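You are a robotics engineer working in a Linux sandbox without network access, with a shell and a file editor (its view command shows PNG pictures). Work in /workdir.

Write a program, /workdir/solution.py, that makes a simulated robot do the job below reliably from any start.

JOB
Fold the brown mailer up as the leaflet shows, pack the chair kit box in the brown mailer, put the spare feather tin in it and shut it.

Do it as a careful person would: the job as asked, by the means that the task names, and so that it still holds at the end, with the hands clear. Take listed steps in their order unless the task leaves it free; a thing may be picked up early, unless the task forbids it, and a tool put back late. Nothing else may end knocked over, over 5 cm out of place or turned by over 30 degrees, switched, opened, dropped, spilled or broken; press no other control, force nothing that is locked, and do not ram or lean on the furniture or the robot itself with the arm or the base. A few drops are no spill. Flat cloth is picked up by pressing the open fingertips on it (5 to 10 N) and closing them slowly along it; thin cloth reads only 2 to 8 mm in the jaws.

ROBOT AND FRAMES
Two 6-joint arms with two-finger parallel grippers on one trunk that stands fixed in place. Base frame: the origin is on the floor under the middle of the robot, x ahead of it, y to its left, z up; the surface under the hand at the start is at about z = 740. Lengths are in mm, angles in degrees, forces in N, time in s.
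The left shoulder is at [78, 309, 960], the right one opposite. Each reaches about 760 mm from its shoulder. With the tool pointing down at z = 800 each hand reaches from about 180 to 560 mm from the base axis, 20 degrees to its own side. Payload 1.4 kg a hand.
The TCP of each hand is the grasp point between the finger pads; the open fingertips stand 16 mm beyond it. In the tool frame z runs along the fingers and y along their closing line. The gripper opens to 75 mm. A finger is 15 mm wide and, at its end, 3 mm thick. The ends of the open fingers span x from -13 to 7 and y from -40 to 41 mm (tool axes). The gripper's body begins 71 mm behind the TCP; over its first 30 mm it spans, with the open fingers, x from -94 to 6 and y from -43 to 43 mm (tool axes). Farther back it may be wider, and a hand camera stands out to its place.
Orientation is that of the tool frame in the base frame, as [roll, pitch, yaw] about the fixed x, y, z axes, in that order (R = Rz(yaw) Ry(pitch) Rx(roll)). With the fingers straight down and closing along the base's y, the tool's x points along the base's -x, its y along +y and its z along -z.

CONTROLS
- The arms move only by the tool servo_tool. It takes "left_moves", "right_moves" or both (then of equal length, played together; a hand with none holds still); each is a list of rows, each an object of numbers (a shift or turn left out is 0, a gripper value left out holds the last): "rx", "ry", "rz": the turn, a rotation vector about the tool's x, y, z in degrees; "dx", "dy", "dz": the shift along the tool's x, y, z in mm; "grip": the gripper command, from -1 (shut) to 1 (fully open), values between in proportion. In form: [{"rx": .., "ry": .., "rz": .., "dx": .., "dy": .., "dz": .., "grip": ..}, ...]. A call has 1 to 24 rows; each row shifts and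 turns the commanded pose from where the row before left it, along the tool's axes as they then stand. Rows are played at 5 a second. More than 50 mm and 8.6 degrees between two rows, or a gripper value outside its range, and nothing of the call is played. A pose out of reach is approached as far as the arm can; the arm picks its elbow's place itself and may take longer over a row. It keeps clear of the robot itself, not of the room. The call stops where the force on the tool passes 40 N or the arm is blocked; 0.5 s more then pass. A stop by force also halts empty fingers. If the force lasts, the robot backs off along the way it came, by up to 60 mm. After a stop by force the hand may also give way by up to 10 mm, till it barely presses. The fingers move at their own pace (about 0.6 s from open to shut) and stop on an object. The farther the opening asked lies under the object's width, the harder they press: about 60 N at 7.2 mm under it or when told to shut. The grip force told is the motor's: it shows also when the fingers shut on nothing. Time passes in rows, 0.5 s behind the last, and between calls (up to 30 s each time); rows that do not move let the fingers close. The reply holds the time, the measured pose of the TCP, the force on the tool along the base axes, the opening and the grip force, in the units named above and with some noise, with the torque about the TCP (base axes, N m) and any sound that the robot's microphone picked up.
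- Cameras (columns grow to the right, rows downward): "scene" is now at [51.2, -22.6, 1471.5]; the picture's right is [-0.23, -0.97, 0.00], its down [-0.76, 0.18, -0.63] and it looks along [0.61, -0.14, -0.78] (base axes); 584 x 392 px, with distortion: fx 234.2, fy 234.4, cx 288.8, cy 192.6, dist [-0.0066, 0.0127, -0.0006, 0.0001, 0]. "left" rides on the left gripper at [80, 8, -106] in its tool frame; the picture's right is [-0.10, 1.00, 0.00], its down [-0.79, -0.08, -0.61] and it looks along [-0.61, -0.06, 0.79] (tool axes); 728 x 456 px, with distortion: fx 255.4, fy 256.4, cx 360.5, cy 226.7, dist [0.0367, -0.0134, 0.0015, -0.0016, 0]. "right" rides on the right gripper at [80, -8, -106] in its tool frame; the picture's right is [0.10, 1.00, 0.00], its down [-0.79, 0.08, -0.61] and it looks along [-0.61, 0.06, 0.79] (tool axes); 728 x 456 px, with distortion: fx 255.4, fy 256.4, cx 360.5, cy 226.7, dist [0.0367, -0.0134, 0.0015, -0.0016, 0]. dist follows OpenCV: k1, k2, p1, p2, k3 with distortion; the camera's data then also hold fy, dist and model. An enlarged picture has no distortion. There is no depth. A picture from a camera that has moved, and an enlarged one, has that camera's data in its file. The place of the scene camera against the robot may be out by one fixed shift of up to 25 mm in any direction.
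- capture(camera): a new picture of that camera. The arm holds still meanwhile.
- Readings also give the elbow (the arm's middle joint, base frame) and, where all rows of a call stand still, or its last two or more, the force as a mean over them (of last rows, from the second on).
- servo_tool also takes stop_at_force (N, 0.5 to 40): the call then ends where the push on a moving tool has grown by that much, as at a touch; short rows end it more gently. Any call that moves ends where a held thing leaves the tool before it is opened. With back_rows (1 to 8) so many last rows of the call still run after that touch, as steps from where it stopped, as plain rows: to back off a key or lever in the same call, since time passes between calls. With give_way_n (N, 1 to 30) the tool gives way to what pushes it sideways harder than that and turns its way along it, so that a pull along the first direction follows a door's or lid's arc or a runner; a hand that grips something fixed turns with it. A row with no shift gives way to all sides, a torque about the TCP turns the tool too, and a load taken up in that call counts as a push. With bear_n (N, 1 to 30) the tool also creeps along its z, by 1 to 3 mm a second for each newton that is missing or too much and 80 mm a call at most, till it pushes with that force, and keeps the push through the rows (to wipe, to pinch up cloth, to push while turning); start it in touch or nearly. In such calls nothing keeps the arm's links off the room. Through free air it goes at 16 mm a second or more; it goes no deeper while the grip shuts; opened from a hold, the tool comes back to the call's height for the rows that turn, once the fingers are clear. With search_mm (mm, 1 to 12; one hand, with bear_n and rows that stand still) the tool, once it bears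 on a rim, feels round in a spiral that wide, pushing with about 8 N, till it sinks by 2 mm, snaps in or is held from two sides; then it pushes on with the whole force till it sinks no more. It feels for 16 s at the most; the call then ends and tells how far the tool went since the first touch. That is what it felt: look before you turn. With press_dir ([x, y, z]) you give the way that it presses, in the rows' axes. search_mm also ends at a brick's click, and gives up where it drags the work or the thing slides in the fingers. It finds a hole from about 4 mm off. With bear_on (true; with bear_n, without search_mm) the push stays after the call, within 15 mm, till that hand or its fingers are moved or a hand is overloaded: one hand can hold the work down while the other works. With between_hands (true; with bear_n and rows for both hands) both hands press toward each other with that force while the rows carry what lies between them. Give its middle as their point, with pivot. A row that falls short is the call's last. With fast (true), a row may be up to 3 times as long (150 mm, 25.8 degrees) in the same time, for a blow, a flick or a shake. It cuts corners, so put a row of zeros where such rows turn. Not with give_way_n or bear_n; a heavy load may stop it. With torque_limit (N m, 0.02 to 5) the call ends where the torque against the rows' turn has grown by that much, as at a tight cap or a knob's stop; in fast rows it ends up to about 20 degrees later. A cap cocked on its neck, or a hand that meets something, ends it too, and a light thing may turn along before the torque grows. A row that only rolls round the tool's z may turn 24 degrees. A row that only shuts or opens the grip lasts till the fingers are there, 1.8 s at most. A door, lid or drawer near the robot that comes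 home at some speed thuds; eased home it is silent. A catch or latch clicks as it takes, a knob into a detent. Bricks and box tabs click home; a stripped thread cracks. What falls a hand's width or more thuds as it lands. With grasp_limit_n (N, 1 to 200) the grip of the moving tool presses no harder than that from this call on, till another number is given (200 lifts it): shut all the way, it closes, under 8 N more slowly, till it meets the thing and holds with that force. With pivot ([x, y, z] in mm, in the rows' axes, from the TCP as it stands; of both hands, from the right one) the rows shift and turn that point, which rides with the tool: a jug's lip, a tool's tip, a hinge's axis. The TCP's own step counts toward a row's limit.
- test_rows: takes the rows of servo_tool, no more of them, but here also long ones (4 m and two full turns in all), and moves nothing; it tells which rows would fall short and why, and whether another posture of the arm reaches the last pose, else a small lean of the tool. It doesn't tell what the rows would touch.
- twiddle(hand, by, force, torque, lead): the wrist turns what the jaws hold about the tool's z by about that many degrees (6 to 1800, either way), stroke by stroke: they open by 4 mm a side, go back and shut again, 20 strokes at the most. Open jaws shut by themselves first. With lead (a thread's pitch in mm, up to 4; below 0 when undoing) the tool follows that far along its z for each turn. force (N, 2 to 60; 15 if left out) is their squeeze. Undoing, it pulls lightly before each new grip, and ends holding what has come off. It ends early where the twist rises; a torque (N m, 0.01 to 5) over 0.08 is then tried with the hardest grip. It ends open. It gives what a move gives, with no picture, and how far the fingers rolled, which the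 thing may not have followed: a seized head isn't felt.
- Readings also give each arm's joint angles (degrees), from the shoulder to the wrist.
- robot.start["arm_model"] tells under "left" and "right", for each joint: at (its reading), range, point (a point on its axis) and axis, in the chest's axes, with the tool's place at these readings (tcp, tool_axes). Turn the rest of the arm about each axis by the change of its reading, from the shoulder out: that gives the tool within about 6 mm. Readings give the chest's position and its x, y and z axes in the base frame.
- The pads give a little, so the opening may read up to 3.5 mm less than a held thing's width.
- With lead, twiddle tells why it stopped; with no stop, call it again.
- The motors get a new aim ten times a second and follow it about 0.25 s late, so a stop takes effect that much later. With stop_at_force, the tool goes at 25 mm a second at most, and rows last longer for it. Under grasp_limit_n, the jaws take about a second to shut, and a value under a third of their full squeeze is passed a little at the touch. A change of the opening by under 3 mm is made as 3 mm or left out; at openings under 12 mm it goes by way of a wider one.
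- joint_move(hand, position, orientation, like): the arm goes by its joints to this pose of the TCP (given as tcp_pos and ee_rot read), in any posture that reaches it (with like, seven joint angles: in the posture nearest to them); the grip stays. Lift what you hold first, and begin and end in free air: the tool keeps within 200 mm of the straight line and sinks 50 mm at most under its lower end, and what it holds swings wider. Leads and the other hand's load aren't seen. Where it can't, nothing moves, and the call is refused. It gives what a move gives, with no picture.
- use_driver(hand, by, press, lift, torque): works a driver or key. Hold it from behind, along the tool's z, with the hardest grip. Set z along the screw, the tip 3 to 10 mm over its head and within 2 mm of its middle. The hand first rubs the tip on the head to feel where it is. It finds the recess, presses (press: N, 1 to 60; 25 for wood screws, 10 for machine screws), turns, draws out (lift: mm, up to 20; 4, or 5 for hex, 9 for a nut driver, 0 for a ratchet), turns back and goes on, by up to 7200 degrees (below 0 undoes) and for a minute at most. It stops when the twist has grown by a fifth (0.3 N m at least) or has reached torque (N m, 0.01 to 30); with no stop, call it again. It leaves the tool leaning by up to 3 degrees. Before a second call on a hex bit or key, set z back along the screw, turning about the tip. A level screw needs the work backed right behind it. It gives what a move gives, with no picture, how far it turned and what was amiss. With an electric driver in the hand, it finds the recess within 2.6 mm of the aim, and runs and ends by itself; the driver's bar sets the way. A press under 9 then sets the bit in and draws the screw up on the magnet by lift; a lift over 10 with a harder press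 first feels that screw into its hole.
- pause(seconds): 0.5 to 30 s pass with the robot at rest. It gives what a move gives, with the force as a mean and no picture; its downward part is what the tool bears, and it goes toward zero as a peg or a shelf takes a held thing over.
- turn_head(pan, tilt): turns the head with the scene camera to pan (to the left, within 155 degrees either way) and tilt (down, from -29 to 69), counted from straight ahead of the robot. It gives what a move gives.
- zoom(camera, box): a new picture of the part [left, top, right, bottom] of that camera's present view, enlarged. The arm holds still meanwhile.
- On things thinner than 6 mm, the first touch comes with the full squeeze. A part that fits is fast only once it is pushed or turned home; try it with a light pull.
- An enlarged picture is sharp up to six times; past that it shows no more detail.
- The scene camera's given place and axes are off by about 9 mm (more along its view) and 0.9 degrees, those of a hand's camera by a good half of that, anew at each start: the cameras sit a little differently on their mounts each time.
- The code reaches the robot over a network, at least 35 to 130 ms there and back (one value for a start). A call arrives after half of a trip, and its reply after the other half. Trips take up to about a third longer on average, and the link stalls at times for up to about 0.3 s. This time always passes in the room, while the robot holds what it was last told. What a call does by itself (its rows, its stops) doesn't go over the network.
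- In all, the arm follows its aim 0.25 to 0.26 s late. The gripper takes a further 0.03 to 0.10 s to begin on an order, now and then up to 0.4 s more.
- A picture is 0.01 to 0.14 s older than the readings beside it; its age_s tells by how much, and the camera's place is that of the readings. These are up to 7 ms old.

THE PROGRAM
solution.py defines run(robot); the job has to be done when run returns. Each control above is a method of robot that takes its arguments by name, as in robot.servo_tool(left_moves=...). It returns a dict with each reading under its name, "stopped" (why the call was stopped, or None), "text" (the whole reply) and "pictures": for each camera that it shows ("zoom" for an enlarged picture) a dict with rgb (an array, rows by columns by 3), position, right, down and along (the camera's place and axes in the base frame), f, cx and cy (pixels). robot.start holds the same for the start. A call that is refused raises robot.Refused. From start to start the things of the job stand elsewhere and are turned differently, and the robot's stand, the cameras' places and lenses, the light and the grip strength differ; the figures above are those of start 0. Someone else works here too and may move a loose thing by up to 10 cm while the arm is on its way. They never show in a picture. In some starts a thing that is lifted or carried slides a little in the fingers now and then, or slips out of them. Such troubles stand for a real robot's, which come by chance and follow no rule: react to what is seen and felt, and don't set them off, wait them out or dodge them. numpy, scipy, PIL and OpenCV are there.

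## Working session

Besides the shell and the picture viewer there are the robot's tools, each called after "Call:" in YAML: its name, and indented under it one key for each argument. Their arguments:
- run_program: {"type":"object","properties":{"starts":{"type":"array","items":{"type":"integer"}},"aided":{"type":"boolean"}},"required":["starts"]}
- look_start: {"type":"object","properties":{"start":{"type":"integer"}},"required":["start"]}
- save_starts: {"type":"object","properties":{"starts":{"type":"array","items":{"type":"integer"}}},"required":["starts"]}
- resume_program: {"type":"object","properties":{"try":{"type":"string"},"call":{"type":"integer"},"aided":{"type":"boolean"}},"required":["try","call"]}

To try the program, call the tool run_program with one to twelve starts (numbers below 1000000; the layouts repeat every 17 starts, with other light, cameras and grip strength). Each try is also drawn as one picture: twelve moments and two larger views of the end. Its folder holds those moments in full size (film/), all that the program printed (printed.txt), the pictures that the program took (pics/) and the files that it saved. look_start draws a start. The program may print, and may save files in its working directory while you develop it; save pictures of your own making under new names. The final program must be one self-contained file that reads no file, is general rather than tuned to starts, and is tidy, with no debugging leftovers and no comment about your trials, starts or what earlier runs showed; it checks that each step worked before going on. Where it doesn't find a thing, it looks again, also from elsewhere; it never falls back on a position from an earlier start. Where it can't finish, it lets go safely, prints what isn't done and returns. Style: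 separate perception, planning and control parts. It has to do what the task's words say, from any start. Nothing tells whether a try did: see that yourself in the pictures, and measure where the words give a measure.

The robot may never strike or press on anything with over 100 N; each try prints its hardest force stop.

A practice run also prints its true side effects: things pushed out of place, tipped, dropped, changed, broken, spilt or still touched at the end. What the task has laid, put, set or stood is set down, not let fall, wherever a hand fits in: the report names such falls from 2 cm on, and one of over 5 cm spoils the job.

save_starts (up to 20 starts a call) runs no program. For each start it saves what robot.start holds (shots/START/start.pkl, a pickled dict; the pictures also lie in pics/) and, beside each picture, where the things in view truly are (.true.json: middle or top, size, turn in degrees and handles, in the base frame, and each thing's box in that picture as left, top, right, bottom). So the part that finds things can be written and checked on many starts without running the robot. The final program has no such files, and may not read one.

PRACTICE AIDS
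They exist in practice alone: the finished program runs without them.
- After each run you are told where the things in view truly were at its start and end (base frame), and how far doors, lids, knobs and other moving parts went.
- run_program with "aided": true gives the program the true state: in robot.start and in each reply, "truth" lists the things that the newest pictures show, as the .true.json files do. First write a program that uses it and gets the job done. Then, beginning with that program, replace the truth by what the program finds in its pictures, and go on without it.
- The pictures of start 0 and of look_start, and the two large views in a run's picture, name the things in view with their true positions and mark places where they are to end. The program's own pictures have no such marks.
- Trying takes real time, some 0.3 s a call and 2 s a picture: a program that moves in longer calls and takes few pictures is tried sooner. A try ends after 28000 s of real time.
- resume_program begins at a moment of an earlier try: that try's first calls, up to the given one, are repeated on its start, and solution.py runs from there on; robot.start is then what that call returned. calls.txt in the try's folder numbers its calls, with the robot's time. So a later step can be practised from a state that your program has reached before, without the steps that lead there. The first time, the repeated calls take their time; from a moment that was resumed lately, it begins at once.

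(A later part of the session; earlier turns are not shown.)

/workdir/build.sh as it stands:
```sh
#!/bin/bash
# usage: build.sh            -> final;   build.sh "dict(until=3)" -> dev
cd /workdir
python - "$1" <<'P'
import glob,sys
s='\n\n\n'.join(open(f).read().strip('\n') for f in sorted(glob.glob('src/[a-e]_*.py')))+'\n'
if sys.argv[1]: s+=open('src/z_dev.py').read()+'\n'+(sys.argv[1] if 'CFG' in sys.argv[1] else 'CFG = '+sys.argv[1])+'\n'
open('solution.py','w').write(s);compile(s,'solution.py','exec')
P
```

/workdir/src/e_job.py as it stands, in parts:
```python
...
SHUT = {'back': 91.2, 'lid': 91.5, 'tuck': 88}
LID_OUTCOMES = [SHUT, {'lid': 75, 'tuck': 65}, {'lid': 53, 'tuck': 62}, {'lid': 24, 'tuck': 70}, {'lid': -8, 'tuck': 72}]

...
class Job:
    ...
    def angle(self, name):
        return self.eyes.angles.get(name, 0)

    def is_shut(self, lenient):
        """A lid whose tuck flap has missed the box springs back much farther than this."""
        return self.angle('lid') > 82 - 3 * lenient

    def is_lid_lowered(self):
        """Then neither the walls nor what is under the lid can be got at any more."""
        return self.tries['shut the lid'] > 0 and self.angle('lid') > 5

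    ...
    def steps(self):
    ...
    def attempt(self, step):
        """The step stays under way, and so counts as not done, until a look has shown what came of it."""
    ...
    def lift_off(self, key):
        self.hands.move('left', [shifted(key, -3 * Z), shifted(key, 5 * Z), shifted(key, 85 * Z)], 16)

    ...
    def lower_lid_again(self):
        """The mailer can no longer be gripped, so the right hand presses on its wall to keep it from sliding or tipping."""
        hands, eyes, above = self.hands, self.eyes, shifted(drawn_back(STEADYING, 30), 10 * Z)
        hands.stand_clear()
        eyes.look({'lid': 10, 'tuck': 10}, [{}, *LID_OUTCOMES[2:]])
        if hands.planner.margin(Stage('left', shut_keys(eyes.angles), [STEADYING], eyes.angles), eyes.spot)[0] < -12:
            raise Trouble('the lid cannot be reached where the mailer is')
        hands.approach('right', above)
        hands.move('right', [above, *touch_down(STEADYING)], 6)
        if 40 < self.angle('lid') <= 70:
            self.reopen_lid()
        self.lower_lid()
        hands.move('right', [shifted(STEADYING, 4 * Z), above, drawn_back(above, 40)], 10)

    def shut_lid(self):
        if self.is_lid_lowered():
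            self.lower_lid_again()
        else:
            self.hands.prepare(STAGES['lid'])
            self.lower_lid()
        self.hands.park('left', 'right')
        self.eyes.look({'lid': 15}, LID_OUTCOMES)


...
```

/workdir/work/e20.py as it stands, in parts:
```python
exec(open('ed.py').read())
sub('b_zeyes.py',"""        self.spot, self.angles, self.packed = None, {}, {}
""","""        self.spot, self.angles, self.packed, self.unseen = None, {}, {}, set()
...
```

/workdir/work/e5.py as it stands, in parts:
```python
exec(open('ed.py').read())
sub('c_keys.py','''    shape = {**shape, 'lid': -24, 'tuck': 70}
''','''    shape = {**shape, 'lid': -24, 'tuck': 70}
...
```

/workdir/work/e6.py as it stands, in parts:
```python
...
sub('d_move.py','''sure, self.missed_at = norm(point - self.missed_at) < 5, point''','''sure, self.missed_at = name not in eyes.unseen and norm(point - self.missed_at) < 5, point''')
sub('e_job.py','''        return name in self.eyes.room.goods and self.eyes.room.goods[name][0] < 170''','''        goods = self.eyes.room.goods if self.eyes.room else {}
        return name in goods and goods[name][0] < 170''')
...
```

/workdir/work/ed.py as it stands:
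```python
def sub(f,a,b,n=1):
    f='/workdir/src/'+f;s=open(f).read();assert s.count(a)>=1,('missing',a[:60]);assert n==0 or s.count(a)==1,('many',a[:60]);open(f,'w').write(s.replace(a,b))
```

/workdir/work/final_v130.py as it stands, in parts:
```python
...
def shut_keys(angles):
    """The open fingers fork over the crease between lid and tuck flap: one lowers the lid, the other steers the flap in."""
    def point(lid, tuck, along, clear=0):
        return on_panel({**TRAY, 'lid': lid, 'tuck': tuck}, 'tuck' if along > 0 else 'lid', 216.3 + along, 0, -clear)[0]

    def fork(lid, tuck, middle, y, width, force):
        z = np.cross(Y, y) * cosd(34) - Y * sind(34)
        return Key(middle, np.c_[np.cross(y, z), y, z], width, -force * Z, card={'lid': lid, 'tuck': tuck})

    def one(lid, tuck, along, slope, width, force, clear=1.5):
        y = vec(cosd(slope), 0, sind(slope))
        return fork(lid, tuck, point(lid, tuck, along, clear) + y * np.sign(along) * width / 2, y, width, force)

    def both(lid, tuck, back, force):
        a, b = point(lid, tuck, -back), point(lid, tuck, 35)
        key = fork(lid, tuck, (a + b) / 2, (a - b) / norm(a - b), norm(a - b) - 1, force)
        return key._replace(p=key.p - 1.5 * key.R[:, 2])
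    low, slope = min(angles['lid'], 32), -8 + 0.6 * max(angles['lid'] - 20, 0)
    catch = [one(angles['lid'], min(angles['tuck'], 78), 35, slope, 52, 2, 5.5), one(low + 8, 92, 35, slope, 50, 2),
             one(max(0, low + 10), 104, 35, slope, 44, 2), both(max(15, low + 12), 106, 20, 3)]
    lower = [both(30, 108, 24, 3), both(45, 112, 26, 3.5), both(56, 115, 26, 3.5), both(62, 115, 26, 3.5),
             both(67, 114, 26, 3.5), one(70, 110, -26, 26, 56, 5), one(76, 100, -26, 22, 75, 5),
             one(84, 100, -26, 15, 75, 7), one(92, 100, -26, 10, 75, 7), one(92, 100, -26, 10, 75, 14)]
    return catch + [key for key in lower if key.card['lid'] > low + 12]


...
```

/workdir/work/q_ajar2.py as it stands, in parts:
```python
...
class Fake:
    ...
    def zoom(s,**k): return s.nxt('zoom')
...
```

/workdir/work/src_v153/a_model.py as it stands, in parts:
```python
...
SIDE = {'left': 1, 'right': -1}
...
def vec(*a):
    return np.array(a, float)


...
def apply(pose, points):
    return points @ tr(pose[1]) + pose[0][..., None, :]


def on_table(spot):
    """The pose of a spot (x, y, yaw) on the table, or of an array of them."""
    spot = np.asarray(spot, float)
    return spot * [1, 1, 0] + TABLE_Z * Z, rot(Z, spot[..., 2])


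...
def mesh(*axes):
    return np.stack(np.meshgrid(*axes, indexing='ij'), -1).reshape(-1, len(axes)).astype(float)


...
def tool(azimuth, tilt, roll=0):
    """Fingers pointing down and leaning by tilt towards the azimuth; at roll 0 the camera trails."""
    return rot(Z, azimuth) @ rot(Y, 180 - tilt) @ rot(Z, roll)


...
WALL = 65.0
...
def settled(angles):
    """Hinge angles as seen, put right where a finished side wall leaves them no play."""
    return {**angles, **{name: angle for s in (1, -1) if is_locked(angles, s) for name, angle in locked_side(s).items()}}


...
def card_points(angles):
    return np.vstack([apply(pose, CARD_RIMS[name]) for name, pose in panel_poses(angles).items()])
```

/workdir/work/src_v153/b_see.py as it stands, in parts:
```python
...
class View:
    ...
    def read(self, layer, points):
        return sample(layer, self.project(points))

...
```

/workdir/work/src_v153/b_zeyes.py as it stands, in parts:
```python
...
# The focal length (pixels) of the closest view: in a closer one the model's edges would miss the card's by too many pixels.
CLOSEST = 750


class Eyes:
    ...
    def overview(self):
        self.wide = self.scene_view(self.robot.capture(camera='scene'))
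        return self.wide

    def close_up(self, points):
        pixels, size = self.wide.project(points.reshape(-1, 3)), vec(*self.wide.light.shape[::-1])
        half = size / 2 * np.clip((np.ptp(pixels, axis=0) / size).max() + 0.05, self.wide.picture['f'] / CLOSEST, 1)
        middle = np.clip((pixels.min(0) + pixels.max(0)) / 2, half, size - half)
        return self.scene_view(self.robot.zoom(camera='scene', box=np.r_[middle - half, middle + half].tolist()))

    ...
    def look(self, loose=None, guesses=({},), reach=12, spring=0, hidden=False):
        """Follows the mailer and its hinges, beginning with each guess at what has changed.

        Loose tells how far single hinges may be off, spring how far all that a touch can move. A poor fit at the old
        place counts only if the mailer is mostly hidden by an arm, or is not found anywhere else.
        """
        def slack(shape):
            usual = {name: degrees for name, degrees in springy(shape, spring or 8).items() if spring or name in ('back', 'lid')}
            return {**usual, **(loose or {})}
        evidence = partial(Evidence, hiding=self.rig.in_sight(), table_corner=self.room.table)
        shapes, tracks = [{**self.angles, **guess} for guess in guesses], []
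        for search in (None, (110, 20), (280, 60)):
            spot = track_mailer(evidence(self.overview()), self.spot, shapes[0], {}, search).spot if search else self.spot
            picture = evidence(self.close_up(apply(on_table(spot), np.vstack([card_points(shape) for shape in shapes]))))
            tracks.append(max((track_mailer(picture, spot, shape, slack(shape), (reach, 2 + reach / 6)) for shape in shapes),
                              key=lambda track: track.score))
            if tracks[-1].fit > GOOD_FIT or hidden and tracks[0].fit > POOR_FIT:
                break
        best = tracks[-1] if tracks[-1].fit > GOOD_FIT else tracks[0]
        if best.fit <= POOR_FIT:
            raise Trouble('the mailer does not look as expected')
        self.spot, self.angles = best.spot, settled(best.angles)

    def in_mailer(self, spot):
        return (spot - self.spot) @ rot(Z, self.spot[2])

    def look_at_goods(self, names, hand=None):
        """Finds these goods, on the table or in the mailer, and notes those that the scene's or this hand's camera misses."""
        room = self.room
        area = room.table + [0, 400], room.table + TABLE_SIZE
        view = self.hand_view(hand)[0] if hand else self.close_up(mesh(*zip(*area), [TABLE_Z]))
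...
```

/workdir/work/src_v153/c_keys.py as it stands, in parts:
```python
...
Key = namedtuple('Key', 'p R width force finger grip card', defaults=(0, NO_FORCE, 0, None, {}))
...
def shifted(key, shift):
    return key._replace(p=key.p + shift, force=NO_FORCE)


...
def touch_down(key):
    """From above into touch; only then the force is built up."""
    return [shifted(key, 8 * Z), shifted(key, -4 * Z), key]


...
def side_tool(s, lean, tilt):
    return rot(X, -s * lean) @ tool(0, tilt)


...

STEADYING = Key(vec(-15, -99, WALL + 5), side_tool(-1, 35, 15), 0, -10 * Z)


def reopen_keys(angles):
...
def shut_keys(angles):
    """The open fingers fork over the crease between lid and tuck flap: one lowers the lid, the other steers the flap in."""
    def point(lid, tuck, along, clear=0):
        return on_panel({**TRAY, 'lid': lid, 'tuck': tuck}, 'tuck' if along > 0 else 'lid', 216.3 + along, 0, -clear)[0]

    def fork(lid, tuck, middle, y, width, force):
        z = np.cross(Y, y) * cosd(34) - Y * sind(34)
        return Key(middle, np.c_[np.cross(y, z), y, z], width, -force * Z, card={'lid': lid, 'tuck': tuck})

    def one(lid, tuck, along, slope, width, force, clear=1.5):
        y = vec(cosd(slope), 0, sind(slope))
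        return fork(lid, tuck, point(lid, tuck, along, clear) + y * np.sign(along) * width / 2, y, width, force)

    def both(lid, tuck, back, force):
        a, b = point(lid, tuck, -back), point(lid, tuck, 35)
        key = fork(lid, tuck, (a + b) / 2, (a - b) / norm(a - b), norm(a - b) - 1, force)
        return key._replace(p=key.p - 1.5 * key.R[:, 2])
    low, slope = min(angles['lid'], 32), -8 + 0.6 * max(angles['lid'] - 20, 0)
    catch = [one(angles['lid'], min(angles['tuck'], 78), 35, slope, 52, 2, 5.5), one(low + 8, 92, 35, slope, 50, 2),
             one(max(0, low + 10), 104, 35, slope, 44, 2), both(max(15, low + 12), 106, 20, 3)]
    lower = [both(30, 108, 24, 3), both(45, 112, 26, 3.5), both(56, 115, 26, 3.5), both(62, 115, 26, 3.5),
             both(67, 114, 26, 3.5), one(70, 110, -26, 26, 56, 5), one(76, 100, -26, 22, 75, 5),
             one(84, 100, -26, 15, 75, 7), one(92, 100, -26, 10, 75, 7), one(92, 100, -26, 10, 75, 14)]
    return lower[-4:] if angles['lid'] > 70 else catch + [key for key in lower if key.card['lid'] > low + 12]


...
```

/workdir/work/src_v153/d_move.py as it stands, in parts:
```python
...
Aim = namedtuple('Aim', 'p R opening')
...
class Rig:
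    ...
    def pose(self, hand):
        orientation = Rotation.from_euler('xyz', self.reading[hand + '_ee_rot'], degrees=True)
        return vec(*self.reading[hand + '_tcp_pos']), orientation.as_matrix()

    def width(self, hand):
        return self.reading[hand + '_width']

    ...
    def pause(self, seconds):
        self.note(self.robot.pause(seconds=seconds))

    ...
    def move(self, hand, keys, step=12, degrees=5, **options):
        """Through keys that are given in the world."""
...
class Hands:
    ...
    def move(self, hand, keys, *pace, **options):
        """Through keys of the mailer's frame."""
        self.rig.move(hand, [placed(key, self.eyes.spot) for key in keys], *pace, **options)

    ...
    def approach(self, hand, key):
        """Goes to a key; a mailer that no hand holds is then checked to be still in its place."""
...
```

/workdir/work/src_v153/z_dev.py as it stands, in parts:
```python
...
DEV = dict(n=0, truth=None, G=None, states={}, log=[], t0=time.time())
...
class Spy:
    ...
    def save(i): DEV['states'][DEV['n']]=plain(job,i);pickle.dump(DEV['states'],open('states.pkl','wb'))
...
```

```bash
cd /workdir/work; python - <<'E'
exec(open('ed.py').read())
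s=open('/workdir/src/b_see.py').read().rstrip('\n')
open('/workdir/src/b_see.py','w').write(s+'''


def shows_flap(view, spot):
    """Under a lid that stands ajar, the tuck flap's face is seen as a darker band just behind the front wall."""
    strips = apply(on_table(spot), mesh([-46, -20], np.r_[-75:-20:3, 20:75:3], [WALL]))
    band, lid = np.median(view.read(view.light, strips).reshape(2, -1), 1)
    return band < 0.78 * lid
''')
sub('b_zeyes.py',"CLOSEST = 750\n","CLOSEST = 750\nAJAR = {'lid': 78, 'tuck': 98}\n")
sub('b_zeyes.py',"""        self.spot, self.angles = best.spot, settled(best.angles)
""","""        self.spot, self.angles = best.spot, settled(best.angles)
        if self.angles.get('lid', 0) > AJAR['lid']:
            self.look_at_lid()

    def look_at_lid(self):
        \"\"\"The edges alone hardly tell a shut lid from one that stands ajar with its flap in.\"\"\"
        if shows_flap(self.close_up(apply(on_table(self.spot), card_points(self.angles))), self.spot):
            self.angles.update(AJAR)
""")
sub('c_keys.py',"STEADYING = Key(vec(-15, -99, WALL + 5), side_tool(-1, 35, 15), 0, -10 * Z)\n","STEADYING = Key(vec(-15, -99, WALL + 5), side_tool(-1, 35, 15), 0, -10 * Z)\nLID_PRESS = Key(vec(-22, 20, WALL + 2), tool(-90, 22), 50, -26 * Z)\n")
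sub('c_keys.py',"return lower[-4:] if angles['lid'] > 70 else catch +","return catch +")
sub('e_job.py',"""        if 40 < self.angle('lid') <= 70:
""","""        if self.angle('lid') > 40:
""")
sub('e_job.py',"""    def shut_lid(self):
        if self.is_lid_lowered():
            self.lower_lid_again()
""","""    def press_lid_home(self):
        self.hands.approach('left', shifted(LID_PRESS, 55 * Z))
        self.hands.move('left', [shifted(LID_PRESS, 22 * Z), *touch_down(LID_PRESS)], 5)
        self.rig.pause(3)
        self.lift_off(LID_PRESS)

    def shut_lid(self):
        if self.angle('lid') > 70:
            self.press_lid_home()
        elif self.is_lid_lowered():
            self.lower_lid_again()
""")
sub('e_job.py',"""        \"\"\"A lid whose tuck flap has missed the box springs back much farther than this.\"\"\"
        return self.angle('lid') > 82 - 3 * lenient""","""        return self.angle('lid') > AJAR['lid'] + 4 - 3 * lenient""")
sub('e_job.py',"LID_OUTCOMES = [SHUT, {'lid': 75, 'tuck': 65},","LID_OUTCOMES = [SHUT, AJAR, {'lid': 75, 'tuck': 65},")
sub('e_job.py',"*LID_OUTCOMES[2:]","*LID_OUTCOMES[3:]")
E
cd ..; grep -n "LID_OUTCOMES" src/*.py | cut -c1-170; cat > work/t_ajar.py <<'E'
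def fresh(job):
    job.rig.pause(0.5)
    for h in SIDE: job.rig.aims[h]=Aim(*job.rig.pose(h),job.rig.width(h))
    job.rig.adrift.update(SIDE);job.eyes.overview()
def test(job):
    fresh(job);e=job.eyes;e.angles.update(lid=91.5,tuck=88);job.tries['shut the lid']=1
    e.look({'lid':15},LID_OUTCOMES[:1]);print(e.angles['lid'],job.is_shut(0))
    e.look({'lid':15},LID_OUTCOMES);print(e.angles['lid'],job.is_shut(0))
    for _ in range(2):
        job.attempt(job.steps()[-1]);print(e.angles['lid'],job.is_shut(0))
        if job.is_shut(0): break
CFG=dict(resume=('fake244',371),test=test)
E
./build.sh "$(cat work/t_ajar.py)"; python -c "import solution"
```

```text
src/e_job.py:11:LID_OUTCOMES = [SHUT, AJAR, {'lid': 75, 'tuck': 65}, {'lid': 53, 'tuck': 62}, {'lid': 24, 'tuck': 70}, {'lid': -8, 'tuck': 72}]
src/e_job.py:66:        return steps + [Step('shut the lid', self.shut_lid, self.is_shut, 5, LID_OUTCOMES)]
src/e_job.py:334:        eyes.look({'lid': 10, 'tuck': 10}, [{}, *LID_OUTCOMES[3:]])
src/e_job.py:359:        self.eyes.look({'lid': 15}, LID_OUTCOMES)
```

Call:
resume_program:
  try: "144_start244"
  call: 371

```text
start 244: the program ran to its end; ended at 934 s after 17 calls; force stops 0; side effects: none; picture: runs/157_start244/film.png
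truly, at the start (base frame, mm): brown mailer middle [439.0, -318.0, 741.0], turned -112.0 degrees; chair kit box middle [381.0, 185.0, 751.0], turned 158.0 degrees; brown mailer inside top [442.0, -320.0, 743.0], turned -112.0 degrees; spare feather tin middle [475.0, -39.0, 749.0], turned -115.0 degrees; brown mailer right inner wall middle [361.0, -510.0, 741.0], turned to -0.0 degrees (shut 90.0, open 0.0); brown mailer right wall top middle [374.0, -478.0, 741.0], turned to -0.0 degrees (shut 90.0, open 0.0); brown mailer right front ear middle [316.0, -401.0, 741.0], turned to -0.0 degrees (shut 90.0, open 0.0); brown mailer right outer wall middle [388.0, -444.0, 741.0], turned to -0.0 degrees (shut 90.0, open 0.0); brown mailer right back ear middle [469.0, -463.0, 741.0], turned to 0.0 degrees (shut 90.0, open 0.0); brown mailer right lid wing middle [549.0, -488.0, 741.0], turned to 0.0 degrees (shut 90.0, open 0.0); brown mailer front wall middle [361.0, -287.0, 741.0], turned to 0.0 degrees (shut 90.0, open 0.0); brown mailer back wall middle [517.0, -350.0, 741.0], turned to -0.0 degrees (shut 90.0, open 0.0)
truly, at the end (base frame, mm): brown mailer middle [360.0, -73.0, 741.0], turned -73.0 degrees; brown mailer right wall top middle [389.0, -169.0, 806.0], turned to 91.2 degrees (shut 90.0, open 0.0)
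truly, parts that move: brown mailer right inner wall turns from 90 (shut) to 0 (open) degrees: -0 at the start, -0 to 88.2 on the way, 88.2 at the end; brown mailer right wall top turns from 90 (shut) to 0 (open) degrees: -0 at the start, -0 to 91.2 on the way, 91.2 at the end; brown mailer right front ear turns from 90 (shut) to 0 (open) degrees: -0 at the start, -0 to -0 on the way, -0 at the end; brown mailer right outer wall turns from 90 (shut) to 0 (open) degrees: -0 at the start, -0 to 89.6 on the way, 89.6 at the end; brown mailer right back ear turns from 90 (shut) to 0 (open) degrees: 0 at the start, 0 to 0 on the way, 0 at the end; brown mailer right lid wing turns from 90 (shut) to 0 (open) degrees: 0 at the start, 0 to 100.2 on the way, 100.2 at the end; brown mailer front wall turns from 90 (shut) to 0 (open) degrees: 0 at the start, 0 to 89.6 on the way, 89.2 at the end; brown mailer back wall turns from 90 (shut) to 0 (open) degrees: -0 at the start, -0 to 91.2 on the way, 91.2 at the end
78 False
78 False
17 85.7 True
```

```bash
cd /workdir; cut -c1-150 runs/157_start244/dev.txt; python - <<'E'
from PIL import Image, ImageDraw
import glob,re
fs=sorted(glob.glob('/workdir/runs/157_start244/pics/*zoom.png'),key=lambda f:int(re.search(r'(\d+)_zoom',f).group(1)))
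print([f.split('/')[-1] for f in fs])
fs=fs[-4:]
o=Image.new('RGB',(1400,940))
for i,f in enumerate(fs):
    im=Image.open(f).convert('RGB').resize((700,470),Image.BICUBIC);ImageDraw.Draw(im).text((4,4),f.split('/')[-1],fill=(255,0,0));o.paste(im,(700*(i%2),470*(i//2)))
o.save('/workdir/work/m2.png')
E
```

```text
 look 375 0.45:147 [361 -74 18] fr90 ba89 li78 tu98 lfe90 lbe90 lo90 lt90 li90 lw101 rfe90 rbe90 ro90 rt90 ri90 rw101
 look 377 0.44:146/0.38:129/0.25:70/0.13:37/0.15:42/0.05:-2 [361 -74 18] fr90 ba89 li78 tu98 lfe90 lbe90 lo90 lt90 li90 lw101 rfe90 rbe90 ro90 rt90 ri
STEP 17 shut the lid call 377 t=904.6 real 9 {'kit': array([-2.4, -21.1, -90.5]), 'tin': array([-1.2, 58.6, -17.5])}
 anchor 378 left [0 0.3 -0.4] None
  379 approach l 19 tip [-21 19 124] lead [-1 1 -2] 0.5 F [0 -3 3] w 50.5
 look 381 0.39:101 [361 -74 18] fr90 ba89 li83 tu98 lfe90 lbe90 lo90 lt90 li90 lw101 rfe90 rbe90 ro90 rt90 ri90 rw101
  383 press_lid_home l 29 tip [-26 25 58] lead [-24 84 -75] 18.4 F [0 -0 29] w 50.5
  385 lift_off l 12 tip [-23 21 148] lead [1 -1 4] 0.5 F [0 -1 -1] w 50.5
  386 park l 19 tip [34 606 246] lead [-2 -0 -0] 0.3 F [4 3 3] w 50.5
 look 388 0.47:147/0.29:102/0.24:75/0.06:17/0.02:7/0.01:-15 [361 -74 18] fr90 ba89 li86 tu88 lfe90 lbe90 lo90 lt90 li90 lw101 rfe90 rbe90 ro90 rt90 ri
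['424_zoom.png', '427_zoom.png', '428_zoom.png', '429_zoom.png', '430_zoom.png', '433_zoom.png', '434_zoom.png', '440_zoom.png', '441_zoom.png']
```

View /workdir/work/m2.png

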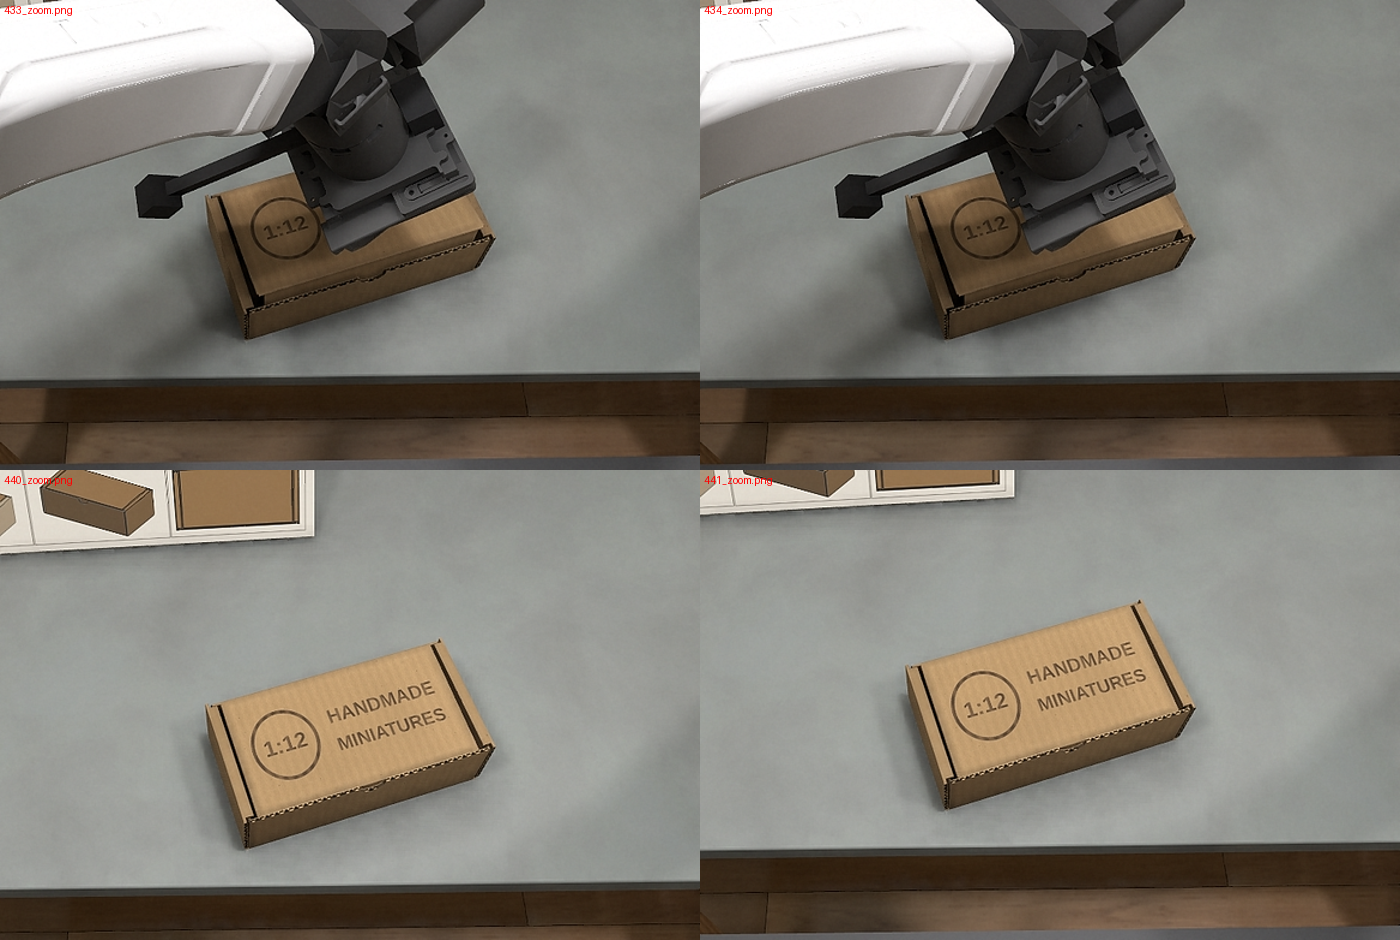

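```bash
cd /workdir; ./build.sh; python -c "import solution"; awk 'length>130' solution.py | wc -l; python -m pyflakes solution.py 2>/dev/null | head; grep -c "DEV\|pickle" solution.py; diff work/final_v153.py solution.py; cp solution.py work/final_v158.py; cp -r src work/src_v158
```

```text
0
0
804a805,811
> def shows_flap(view, spot):
>     """Under a lid that stands ajar, the tuck flap's face is seen as a darker band just behind the front wall."""
>     strips = apply(on_table(spot), mesh([-46, -20], np.r_[-75:-20:3, 20:75:3], [WALL]))
>     band, lid = np.median(view.read(view.light, strips).reshape(2, -1), 1)
>     return band < 0.78 * lid
> 
> 
807a815
> AJAR = {'lid': 78, 'tuck': 98}
900a909,915
>         if self.angles.get('lid', 0) > AJAR['lid']:
>             self.look_at_lid()
> 
>     def look_at_lid(self):
>         """The edges alone hardly tell a shut lid from one that stands ajar with its flap in."""
>         if shows_flap(self.close_up(apply(on_table(self.spot), card_points(self.angles))), self.spot):
>             self.angles.update(AJAR)
1244a1260
> LID_PRESS = Key(vec(-22, 20, WALL + 2), tool(-90, 22), 50, -26 * Z)
1288c1304
<     return lower[-4:] if angles['lid'] > 70 else catch + [key for key in lower if key.card['lid'] > low + 12]
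---
>     return catch + [key for key in lower if key.card['lid'] > low + 12]
2093c2109
< LID_OUTCOMES = [SHUT, {'lid': 75, 'tuck': 65}, {'lid': 53, 'tuck': 62}, {'lid': 24, 'tuck': 70}, {'lid': -8, 'tuck': 72}]
---
> LID_OUTCOMES = [SHUT, AJAR, {'lid': 75, 'tuck': 65}, {'lid': 53, 'tuck': 62}, {'lid': 24, 'tuck': 70}, {'lid': -8, 'tuck': 72}]
2111,2112c2127
<         """A lid whose tuck flap has missed the box springs back much farther than this."""
<         return self.angle('lid') > 82 - 3 * lenient
---
>         return self.angle('lid') > AJAR['lid'] + 4 - 3 * lenient
2417c2432
<         eyes.look({'lid': 10, 'tuck': 10}, [{}, *LID_OUTCOMES[2:]])
---
>         eyes.look({'lid': 10, 'tuck': 10}, [{}, *LID_OUTCOMES[3:]])
2422c2437
<         if 40 < self.angle('lid') <= 70:
---
>         if self.angle('lid') > 40:
2426a2442,2447
>     def press_lid_home(self):
>         self.hands.approach('left', shifted(LID_PRESS, 55 * Z))
>         self.hands.move('left', [shifted(LID_PRESS, 22 * Z), *touch_down(LID_PRESS)], 5)
>         self.rig.pause(3)
>         self.lift_off(LID_PRESS)
> 
2428c2449,2451
<         if self.is_lid_lowered():
---
>         if self.angle('lid') > 70:
>             self.press_lid_home()
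>         elif self.is_lid_lowered():
```

Call:
run_program:
  starts: [258,259,260,261,262,263,264,265,266,267,268,269]

```text
start 258: the program ran to its end; ended at 864 s after 362 calls; force stops 0; side effects: none; picture: runs/158_start258/film.png
truly, at the start (base frame, mm): brown mailer middle [274.0, -166.0, 741.0], turned -85.0 degrees; chair kit box middle [263.0, 306.0, 751.0], turned 100.0 degrees; brown mailer inside top [278.0, -165.0, 743.0], turned -85.0 degrees; spare feather tin middle [278.0, 143.0, 749.0], turned -159.0 degrees; brown mailer back wall middle [358.0, -158.0, 741.0], turned to -0.0 degrees (shut 90.0, open 0.0); brown mailer front wall middle [190.0, -173.0, 741.0], turned to 0.0 degrees (shut 90.0, open 0.0); brown mailer left back ear middle [345.0, -36.0, 741.0], turned to 0.0 degrees (shut 90.0, open 0.0); brown mailer left outer wall middle [262.0, -30.0, 741.0], turned to -0.0 degrees (shut 90.0, open 0.0); brown mailer right back ear middle [367.0, -280.0, 741.0], turned to 0.0 degrees (shut 90.0, open 0.0); brown mailer right outer wall middle [286.0, -301.0, 741.0], turned to -0.0 degrees (shut 90.0, open 0.0); brown mailer lid middle [440.0, -151.0, 741.0], turned to -0.0 degrees (shut 90.0, open 0.0); brown mailer left front ear middle [181.0, -51.0, 741.0], turned to -0.0 degrees (shut 90.0, open 0.0); brown mailer left inner wall middle [255.0, 40.0, 741.0], turned to -0.0 degrees (shut 90.0, open 0.0); brown mailer right front ear middle [203.0, -295.0, 741.0], turned to -0.0 degrees (shut 90.0, open 0.0); brown mailer left wall top middle [259.0, 6.0, 741.0], turned to -0.0 degrees (shut 90.0, open 0.0); brown mailer right wall top middle [289.0, -337.0, 741.0], turned to -0.0 degrees (shut 90.0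, open 0.0)
truly, at the end (base frame, mm): brown mailer middle [359.0, -61.0, 741.0], turned -71.0 degrees; spare feather tin middle [340.0, -12.0, 752.0], turned -112.0 degrees; brown mailer right wall top middle [392.0, -156.0, 806.0], turned to 90.7 degrees (shut 90.0, open 0.0)
truly, parts that move: brown mailer back wall turns from 90 (shut) to 0 (open) degrees: -0 at the start, -0.1 to 160.4 on the way, 91.2 at the end; brown mailer front wall turns from 90 (shut) to 0 (open) degrees: 0 at the start, 0 to 130.9 on the way, 89.2 at the end; brown mailer left back ear turns from 90 (shut) to 0 (open) degrees: 0 at the start, -70.3 to 146.7 on the way, 89.5 at the end; brown mailer left outer wall turns from 90 (shut) to 0 (open) degrees: -0 at the start, -0.1 to 90.4 on the way, 89.6 at the end; brown mailer right back ear turns from 90 (shut) to 0 (open) degrees: 0 at the start, -70.3 to 150.8 on the way, 89.4 at the end; brown mailer right outer wall turns from 90 (shut) to 0 (open) degrees: -0 at the start, -0 to 90.4 on the way, 89.6 at the end; brown mailer lid turns from 90 (shut) to 0 (open) degrees: -0 at the start, -48.3 to 91.5 on the way, 91.5 at the end; brown mailer left front ear turns from 90 (shut) to 0 (open) degrees: -0 at the start, -0 to 151.7 on the way, 89.4 at the end
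Trouble in the step "fold the left back ear in": the left hand fell short
The mailer is folded, packed and shut.

start 259: the program ran to its end; ended at 846 s after 365 calls; force stops 0; side effects: none; picture: runs/158_start259/film.png
truly, at the start (base frame, mm): brown mailer middle [349.0, -184.0, 741.0], turned -112.0 degrees; chair kit box middle [295.0, 55.0, 751.0], turned 150.0 degrees; brown mailer inside top [353.0, -185.0, 743.0], turned -112.0 degrees; spare feather tin middle [256.0, 201.0, 749.0], turned 142.0 degrees; brown mailer front wall middle [272.0, -153.0, 741.0], turned to 0.0 degrees (shut 90.0, open 0.0); brown mailer left front ear middle [318.0, -39.0, 741.0], turned to -0.0 degrees (shut 90.0, open 0.0); brown mailer back wall middle [428.0, -215.0, 741.0], turned to -0.0 degrees (shut 90.0, open 0.0); brown mailer right outer wall middle [299.0, -310.0, 741.0], turned to -0.0 degrees (shut 90.0, open 0.0); brown mailer left inner wall middle [426.0, 8.0, 741.0], turned to -0.0 degrees (shut 90.0, open 0.0); brown mailer right front ear middle [227.0, -267.0, 741.0], turned to -0.0 degrees (shut 90.0, open 0.0); brown mailer right back ear middle [381.0, -328.0, 741.0], turned to 0.0 degrees (shut 90.0, open 0.0); brown mailer left wall top middle [413.0, -24.0, 741.0], turned to -0.0 degrees (shut 90.0, open 0.0); brown mailer right wall top middle [286.0, -343.0, 741.0], turned to -0.0 degrees (shut 90.0, open 0.0); brown mailer left outer wall middle [400.0, -57.0, 741.0], turned to -0.0 degrees (shut 90.0, open 0.0); brown mailer right inner wall middle [273.0, -376.0, 741.0], turned to -0.0 degrees (shut 90.0, open 0.0); brown mailer lid middle [504.0, -245.0, 741.0], turned to -0.0 degrees (shut 90.0, open 0.0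)
truly, at the end (base frame, mm): brown mailer middle [353.0, -69.0, 741.0], turned -74.0 degrees; spare feather tin middle [339.0, -14.0, 752.0], turned 153.0 degrees; brown mailer right wall top middle [380.0, -165.0, 806.0], turned to 91.5 degrees (shut 90.0, open 0.0); brown mailer right outer wall middle [381.0, -168.0, 774.0], turned to 89.6 degrees (shut 90.0, open 0.0); brown mailer right inner wall middle [379.0, -161.0, 775.0], turned to 87.9 degrees (shut 90.0, open 0.0); brown mailer right lid wing middle [378.0, -153.0, 781.0], turned to 98.6 degrees (shut 90.0, open 0.0)
truly, parts that move: brown mailer front wall turns from 90 (shut) to 0 (open) degrees: 0 at the start, 0 to 136.2 on the way, 89.2 at the end; brown mailer left front ear turns from 90 (shut) to 0 (open) degrees: -0 at the start, -3.2 to 149.4 on the way, 89.4 at the end; brown mailer back wall turns from 90 (shut) to 0 (open) degrees: -0 at the start, -0.5 to 160.1 on the way, 91.2 at the end; brown mailer right outer wall turns from 90 (shut) to 0 (open) degrees: -0 at the start, -0 to 90.4 on the way, 89.6 at the end; brown mailer left inner wall turns from 90 (shut) to 0 (open) degrees: -0 at the start, -0.1 to 109.3 on the way, 88 at the end; brown mailer right front ear turns from 90 (shut) to 0 (open) degrees: -0 at the start, -3.2 to 149.9 on the way, 89.4 at the end; brown mailer right back ear turns from 90 (shut) to 0 (open) degrees: 0 at the start, -69.2 to 149.8 on the way, 89.4 at the end; brown mailer left wall top turns from 90 (shut) to 0 (open) degrees: -0 at the start, -0.1 to 98.8 on the way, 91.3 at the end
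Trouble in the step "pack the tin": the tin is not where it was
The mailer is folded, packed and shut.

start 260: the program ran to its end; ended at 896 s after 390 calls; force stops 0; side effects: none; picture: runs/158_start260/film.png
truly, at the start (base frame, mm): brown mailer middle [333.0, -86.0, 741.0], turned -104.0 degrees; chair kit box middle [415.0, 236.0, 751.0], turned 153.0 degrees; brown mailer inside top [337.0, -87.0, 743.0], turned -104.0 degrees; spare feather tin middle [224.0, 109.0, 749.0], turned 67.0 degrees; brown mailer left inner wall middle [384.0, 114.0, 741.0], turned to -0.0 degrees (shut 90.0, open 0.0); brown mailer front wall middle [252.0, -66.0, 741.0], turned to 0.0 degrees (shut 90.0, open 0.0); brown mailer left front ear middle [283.0, 53.0, 741.0], turned to -0.0 degrees (shut 90.0, open 0.0); brown mailer left wall top middle [375.0, 80.0, 741.0], turned to -0.0 degrees (shut 90.0, open 0.0); brown mailer left outer wall middle [366.0, 46.0, 741.0], turned to -0.0 degrees (shut 90.0, open 0.0); brown mailer right front ear middle [223.0, -185.0, 741.0], turned to -0.0 degrees (shut 90.0, open 0.0); brown mailer right outer wall middle [300.0, -218.0, 741.0], turned to -0.0 degrees (shut 90.0, open 0.0); brown mailer back wall middle [415.0, -107.0, 741.0], turned to -0.0 degrees (shut 90.0, open 0.0); brown mailer right wall top middle [291.0, -253.0, 741.0], turned to -0.0 degrees (shut 90.0, open 0.0); brown mailer left back ear middle [443.0, 12.0, 741.0], turned to 0.0 degrees (shut 90.0, open 0.0); brown mailer right back ear middle [383.0, -225.0, 741.0], turned to 0.0 degrees (shut 90.0, open 0.0); brown mailer right inner wall middle [282.0, -287.0, 741.0], turned to -0.0 degrees (shut 90.0, open 0.0)
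truly, at the end (base frame, mm): brown mailer middle [366.0, -72.0, 741.0], turned -73.0 degrees; chair kit box middle [373.0, -96.0, 754.0], turned 106.0 degrees; brown mailer inside top [370.0, -71.0, 743.0], turned -73.0 degrees; spare feather tin middle [349.0, -21.0, 752.0], turned 51.0 degrees; brown mailer right front ear middle [367.0, -176.0, 773.0], turned to 89.4 degrees (shut 90.0, open 0.0); brown mailer right wall top middle [395.0, -168.0, 806.0], turned to 91.6 degrees (shut 90.0, open 0.0); brown mailer right outer wall middle [396.0, -171.0, 774.0], turned to 89.6 degrees (shut 90.0, open 0.0); mailer leaflet middle [597.0, 348.0, 873.0], turned -90.0 degrees; brown mailer right inner wall middle [394.0, -164.0, 775.0], turned to 87.8 degrees (shut 90.0, open 0.0); brown mailer right lid wing middle [393.0, -156.0, 781.0], turned to 99.8 degrees (shut 90.0, open 0.0)
truly, parts that move: brown mailer left inner wall turns from 90 (shut) to 0 (open) degrees: -0 at the start, -0 to 109.9 on the way, 89.2 at the end; brown mailer front wall turns from 90 (shut) to 0 (open) degrees: 0 at the start, 0 to 135.7 on the way, 89.2 at the end; brown mailer left front ear turns from 90 (shut) to 0 (open) degrees: -0 at the start, -2.4 to 146.2 on the way, 89.4 at the end; brown mailer left wall top turns from 90 (shut) to 0 (open) degrees: -0 at the start, -0.1 to 98.8 on the way, 90.2 at the end; brown mailer left outer wall turns from 90 (shut) to 0 (open) degrees: -0 at the start, -0.1 to 90.4 on the way, 89.6 at the end; brown mailer right front ear turns from 90 (shut) to 0 (open) degrees: -0 at the start, -2.4 to 149.7 on the way, 89.4 at the end; brown mailer right outer wall turns from 90 (shut) to 0 (open) degrees: -0 at the start, -0 to 90.4 on the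 way, 89.6 at the end; brown mailer back wall turns from 90 (shut) to 0 (open) degrees: -0 at the start, -0.1 to 157.7 on the way, 91.2 at the end
The mailer is folded, packed and shut.

start 261: the program ran to its end; ended at 964 s after 404 calls; force stops 1, the hardest at 40 N; side effects: none; picture: runs/158_start261/film.png
truly, at the start (base frame, mm): brown mailer middle [439.0, -318.0, 741.0], turned -112.0 degrees; chair kit box middle [381.0, 185.0, 751.0], turned 158.0 degrees; brown mailer inside top [442.0, -320.0, 743.0], turned -112.0 degrees; spare feather tin middle [475.0, -39.0, 749.0], turned -115.0 degrees; brown mailer front wall middle [361.0, -287.0, 741.0], turned to 0.0 degrees (shut 90.0, open 0.0); brown mailer right front ear middle [316.0, -401.0, 741.0], turned to -0.0 degrees (shut 90.0, open 0.0); brown mailer left front ear middle [408.0, -174.0, 741.0], turned to -0.0 degrees (shut 90.0, open 0.0); brown mailer right outer wall middle [388.0, -444.0, 741.0], turned to -0.0 degrees (shut 90.0, open 0.0); brown mailer left outer wall middle [489.0, -192.0, 741.0], turned to -0.0 degrees (shut 90.0, open 0.0); brown mailer right wall top middle [374.0, -478.0, 741.0], turned to -0.0 degrees (shut 90.0, open 0.0); brown mailer left wall top middle [503.0, -159.0, 741.0], turned to -0.0 degrees (shut 90.0, open 0.0); brown mailer back wall middle [517.0, -350.0, 741.0], turned to -0.0 degrees (shut 90.0, open 0.0); brown mailer right inner wall middle [361.0, -510.0, 741.0], turned to -0.0 degrees (shut 90.0, open 0.0); brown mailer left inner wall middle [516.0, -126.0, 741.0], turned to -0.0 degrees (shut 90.0, open 0.0); brown mailer right back ear middle [469.0, -463.0, 741.0], turned to 0.0 degrees (shut 90.0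, open 0.0); brown mailer left back ear middle [561.0, -235.0, 741.0], turned to 0.0 degrees (shut 90.0, open 0.0)
truly, at the end (base frame, mm): brown mailer middle [364.0, -71.0, 741.0], turned -74.0 degrees; spare feather tin middle [341.0, -18.0, 752.0], turned -129.0 degrees; brown mailer right wall top middle [392.0, -167.0, 807.0], turned to 90.0 degrees (shut 90.0, open 0.0)
truly, parts that move: brown mailer front wall turns from 90 (shut) to 0 (open) degrees: 0 at the start, 0 to 131.1 on the way, 89.2 at the end; brown mailer right front ear turns from 90 (shut) to 0 (open) degrees: -0 at the start, -0 to 150.5 on the way, 89.4 at the end; brown mailer left front ear turns from 90 (shut) to 0 (open) degrees: -0 at the start, -0 to 157.9 on the way, 89.4 at the end; brown mailer right outer wall turns from 90 (shut) to 0 (open) degrees: -0 at the start, -0.2 to 90.4 on the way, 89.6 at the end; brown mailer left outer wall turns from 90 (shut) to 0 (open) degrees: -0 at the start, -0.1 to 90.4 on the way, 89.6 at the end; brown mailer right wall top turns from 90 (shut) to 0 (open) degrees: -0 at the start, -0.2 to 98 on the way, 90 at the end; brown mailer left wall top turns from 90 (shut) to 0 (open) degrees: -0 at the start, -0.1 to 98.7 on the way, 92.7 at the end; brown mailer back wall turns from 90 (shut) to 0 (open) degrees: -0 at the start, -0.1 to 161 on the way, 91.2 at the end
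Trouble in the step "fold the front wall up": the right hand was stopped: stopped in row 5 (right hand): the force on the tool passed its limit at 40 N (the readings are from after the stop); the commanded pose is now the measured one
The mailer is folded, packed and shut.

start 262: the program ran to its end; ended at 797 s after 338 calls; force stops 0; side effects: none; picture: runs/158_start262/film.png
truly, at the start (base frame, mm): brown mailer middle [408.0, -96.0, 741.0], turned -89.0 degrees; chair kit box middle [422.0, 315.0, 751.0], turned 169.0 degrees; brown mailer inside top [412.0, -96.0, 743.0], turned -89.0 degrees; spare feather tin middle [489.0, 209.0, 749.0], turned 166.0 degrees; brown mailer front wall middle [325.0, -97.0, 741.0], turned to 0.0 degrees (shut 90.0, open 0.0); brown mailer right front ear middle [327.0, -220.0, 741.0], turned to -0.0 degrees (shut 90.0, open 0.0); brown mailer right outer wall middle [410.0, -232.0, 741.0], turned to -0.0 degrees (shut 90.0, open 0.0); brown mailer left front ear middle [325.0, 26.0, 741.0], turned to -0.0 degrees (shut 90.0, open 0.0); brown mailer right wall top middle [410.0, -268.0, 741.0], turned to -0.0 degrees (shut 90.0, open 0.0); brown mailer back wall middle [493.0, -95.0, 741.0], turned to -0.0 degrees (shut 90.0, open 0.0); brown mailer left outer wall middle [407.0, 40.0, 741.0], turned to -0.0 degrees (shut 90.0, open 0.0); brown mailer right inner wall middle [410.0, -303.0, 741.0], turned to -0.0 degrees (shut 90.0, open 0.0); brown mailer right back ear middle [492.0, -218.0, 741.0], turned to 0.0 degrees (shut 90.0, open 0.0); brown mailer left wall top middle [407.0, 76.0, 741.0], turned to -0.0 degrees (shut 90.0, open 0.0); brown mailer left back ear middle [490.0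, 27.0, 741.0], turned to 0.0 degrees (shut 90.0, open 0.0); brown mailer left inner wall middle [407.0, 111.0, 741.0], turned to -0.0 degrees (shut 90.0, open 0.0)
truly, at the end (base frame, mm): brown mailer middle [353.0, -66.0, 741.0], turned -72.0 degrees; brown mailer inside top [357.0, -65.0, 743.0], turned -72.0 degrees; spare feather tin middle [335.0, -12.0, 752.0], turned 149.0 degrees; brown mailer right wall top middle [383.0, -162.0, 807.0], turned to 89.0 degrees (shut 90.0, open 0.0); brown mailer right outer wall middle [384.0, -165.0, 774.0], turned to 89.6 degrees (shut 90.0, open 0.0); brown mailer right inner wall middle [382.0, -158.0, 775.0], turned to 90.4 degrees (shut 90.0, open 0.0)
truly, parts that move: brown mailer front wall turns from 90 (shut) to 0 (open) degrees: 0 at the start, 0 to 131.5 on the way, 89.2 at the end; brown mailer right front ear turns from 90 (shut) to 0 (open) degrees: -0 at the start, -0.1 to 150.9 on the way, 89.4 at the end; brown mailer right outer wall turns from 90 (shut) to 0 (open) degrees: -0 at the start, -0.2 to 90.4 on the way, 89.6 at the end; brown mailer left front ear turns from 90 (shut) to 0 (open) degrees: -0 at the start, -0 to 152.3 on the way, 89.4 at the end; brown mailer right wall top turns from 90 (shut) to 0 (open) degrees: -0 at the start, -0 to 98.1 on the way, 89 at the end; brown mailer back wall turns from 90 (shut) to 0 (open) degrees: -0 at the start, -0.1 to 160.7 on the way, 91.2 at the end; brown mailer left outer wall turns from 90 (shut) to 0 (open) degrees: -0 at the start, -0.1 to 90.4 on the way, 89.6 at the end; brown mailer right inner wall turns from 90 (shut) to 0 (open) degrees: -0 at the start, -0 to 108.5 on the way, 90.4 at the end
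The mailer is folded, packed and shut.

start 263: the program ran to its end; ended at 902 s after 371 calls; force stops 0; side effects: none; picture: runs/158_start263/film.png
truly, at the start (base frame, mm): brown mailer middle [416.0, -217.0, 741.0], turned -58.0 degrees; chair kit box middle [488.0, 302.0, 751.0], turned 97.0 degrees; brown mailer inside top [419.0, -215.0, 743.0], turned -58.0 degrees; spare feather tin middle [362.0, 133.0, 749.0], turned -175.0 degrees; brown mailer left front ear middle [281.0, -157.0, 741.0], turned to -0.0 degrees (shut 90.0, open 0.0); brown mailer front wall middle [345.0, -261.0, 741.0], turned to 0.0 degrees (shut 90.0, open 0.0); brown mailer left outer wall middle [343.0, -102.0, 741.0], turned to -0.0 degrees (shut 90.0, open 0.0); brown mailer left wall top middle [324.0, -71.0, 741.0], turned to -0.0 degrees (shut 90.0, open 0.0); brown mailer left back ear middle [420.0, -69.0, 741.0], turned to 0.0 degrees (shut 90.0, open 0.0); brown mailer back wall middle [487.0, -172.0, 741.0], turned to -0.0 degrees (shut 90.0, open 0.0); brown mailer left inner wall middle [305.0, -42.0, 741.0], turned to -0.0 degrees (shut 90.0, open 0.0); brown mailer right front ear middle [412.0, -364.0, 741.0], turned to -0.0 degrees (shut 90.0, open 0.0); brown mailer right outer wall middle [489.0, -332.0, 741.0], turned to -0.0 degrees (shut 90.0, open 0.0); brown mailer left lid wing middle [495.0, -30.0, 741.0], turned to 0.0 degrees (shut 90.0, open 0.0); brown mailer lid middle [557.0, -128.0, 741.0], turned to -0.0 degrees (shut 90.0, open 0.0); brown mailer right back ear middle [551.0, -276.0, 741.0], turned to 0.0 degrees (shut 90.0, open 0.0)
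truly, at the end (base frame, mm): brown mailer middle [369.0, -71.0, 741.0], turned -74.0 degrees; spare feather tin middle [354.0, -21.0, 752.0], turned 171.0 degrees; brown mailer right wall top middle [398.0, -167.0, 807.0], turned to 90.0 degrees (shut 90.0, open 0.0); brown mailer right outer wall middle [398.0, -171.0, 774.0], turned to 89.6 degrees (shut 90.0, open 0.0)
truly, parts that move: brown mailer left front ear turns from 90 (shut) to 0 (open) degrees: -0 at the start, -0.1 to 149.9 on the way, 89.4 at the end; brown mailer front wall turns from 90 (shut) to 0 (open) degrees: 0 at the start, 0 to 132.5 on the way, 89.2 at the end; brown mailer left outer wall turns from 90 (shut) to 0 (open) degrees: -0 at the start, -0.1 to 90.4 on the way, 89.6 at the end; brown mailer left wall top turns from 90 (shut) to 0 (open) degrees: -0 at the start, -0 to 99.3 on the way, 92.7 at the end; brown mailer left back ear turns from 90 (shut) to 0 (open) degrees: 0 at the start, -69.5 to 150.3 on the way, 89.5 at the end; brown mailer back wall turns from 90 (shut) to 0 (open) degrees: -0 at the start, -0.1 to 160.2 on the way, 91.2 at the end; brown mailer left inner wall turns from 90 (shut) to 0 (open) degrees: -0 at the start, -0 to 109.4 on the way, 86.7 at the end; brown mailer right front ear turns from 90 (shut) to 0 (open) degrees: -0 at the start, -0 to 149.3 on the way, 89.4 at the end
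The mailer is folded, packed and shut.

start 264: the program ran to its end; ended at 870 s after 363 calls; force stops 0; side effects: none; picture: runs/158_start264/film.png
truly, at the start (base frame, mm): brown mailer middle [445.0, -173.0, 741.0], turned -97.0 degrees; chair kit box middle [432.0, 157.0, 751.0], turned 117.0 degrees; brown mailer inside top [449.0, -173.0, 743.0], turned -97.0 degrees; spare feather tin middle [301.0, 21.0, 749.0], turned 55.0 degrees; brown mailer left front ear middle [379.0, -41.0, 741.0], turned to -0.0 degrees (shut 90.0, open 0.0); brown mailer right front ear middle [348.0, -284.0, 741.0], turned to -0.0 degrees (shut 90.0, open 0.0); brown mailer front wall middle [362.0, -162.0, 741.0], turned to 0.0 degrees (shut 90.0, open 0.0); brown mailer left inner wall middle [472.0, 32.0, 741.0], turned to -0.0 degrees (shut 90.0, open 0.0); brown mailer left wall top middle [467.0, -2.0, 741.0], turned to -0.0 degrees (shut 90.0, open 0.0); brown mailer right outer wall middle [428.0, -308.0, 741.0], turned to -0.0 degrees (shut 90.0, open 0.0); brown mailer left outer wall middle [463.0, -38.0, 741.0], turned to -0.0 degrees (shut 90.0, open 0.0); brown mailer right wall top middle [423.0, -343.0, 741.0], turned to -0.0 degrees (shut 90.0, open 0.0); brown mailer right inner wall middle [419.0, -378.0, 741.0], turned to -0.0 degrees (shut 90.0, open 0.0); brown mailer right back ear middle [511.0, -305.0, 741.0], turned to 0.0 degrees (shut 90.0, open 0.0); brown mailer back wall middle [529.0, -184.0, 741.0], turned to -0.0 degrees (shut 90.0, open 0.0); brown mailer left back ear middle [543.0, -62.0, 741.0], turned to 0.0 degrees (shut 90.0, open 0.0)
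truly, at the end (base frame, mm): brown mailer middle [354.0, -71.0, 741.0], turned -73.0 degrees; spare feather tin middle [336.0, -17.0, 752.0], turned 42.0 degrees; brown mailer right wall top middle [383.0, -166.0, 807.0], turned to 90.1 degrees (shut 90.0, open 0.0)
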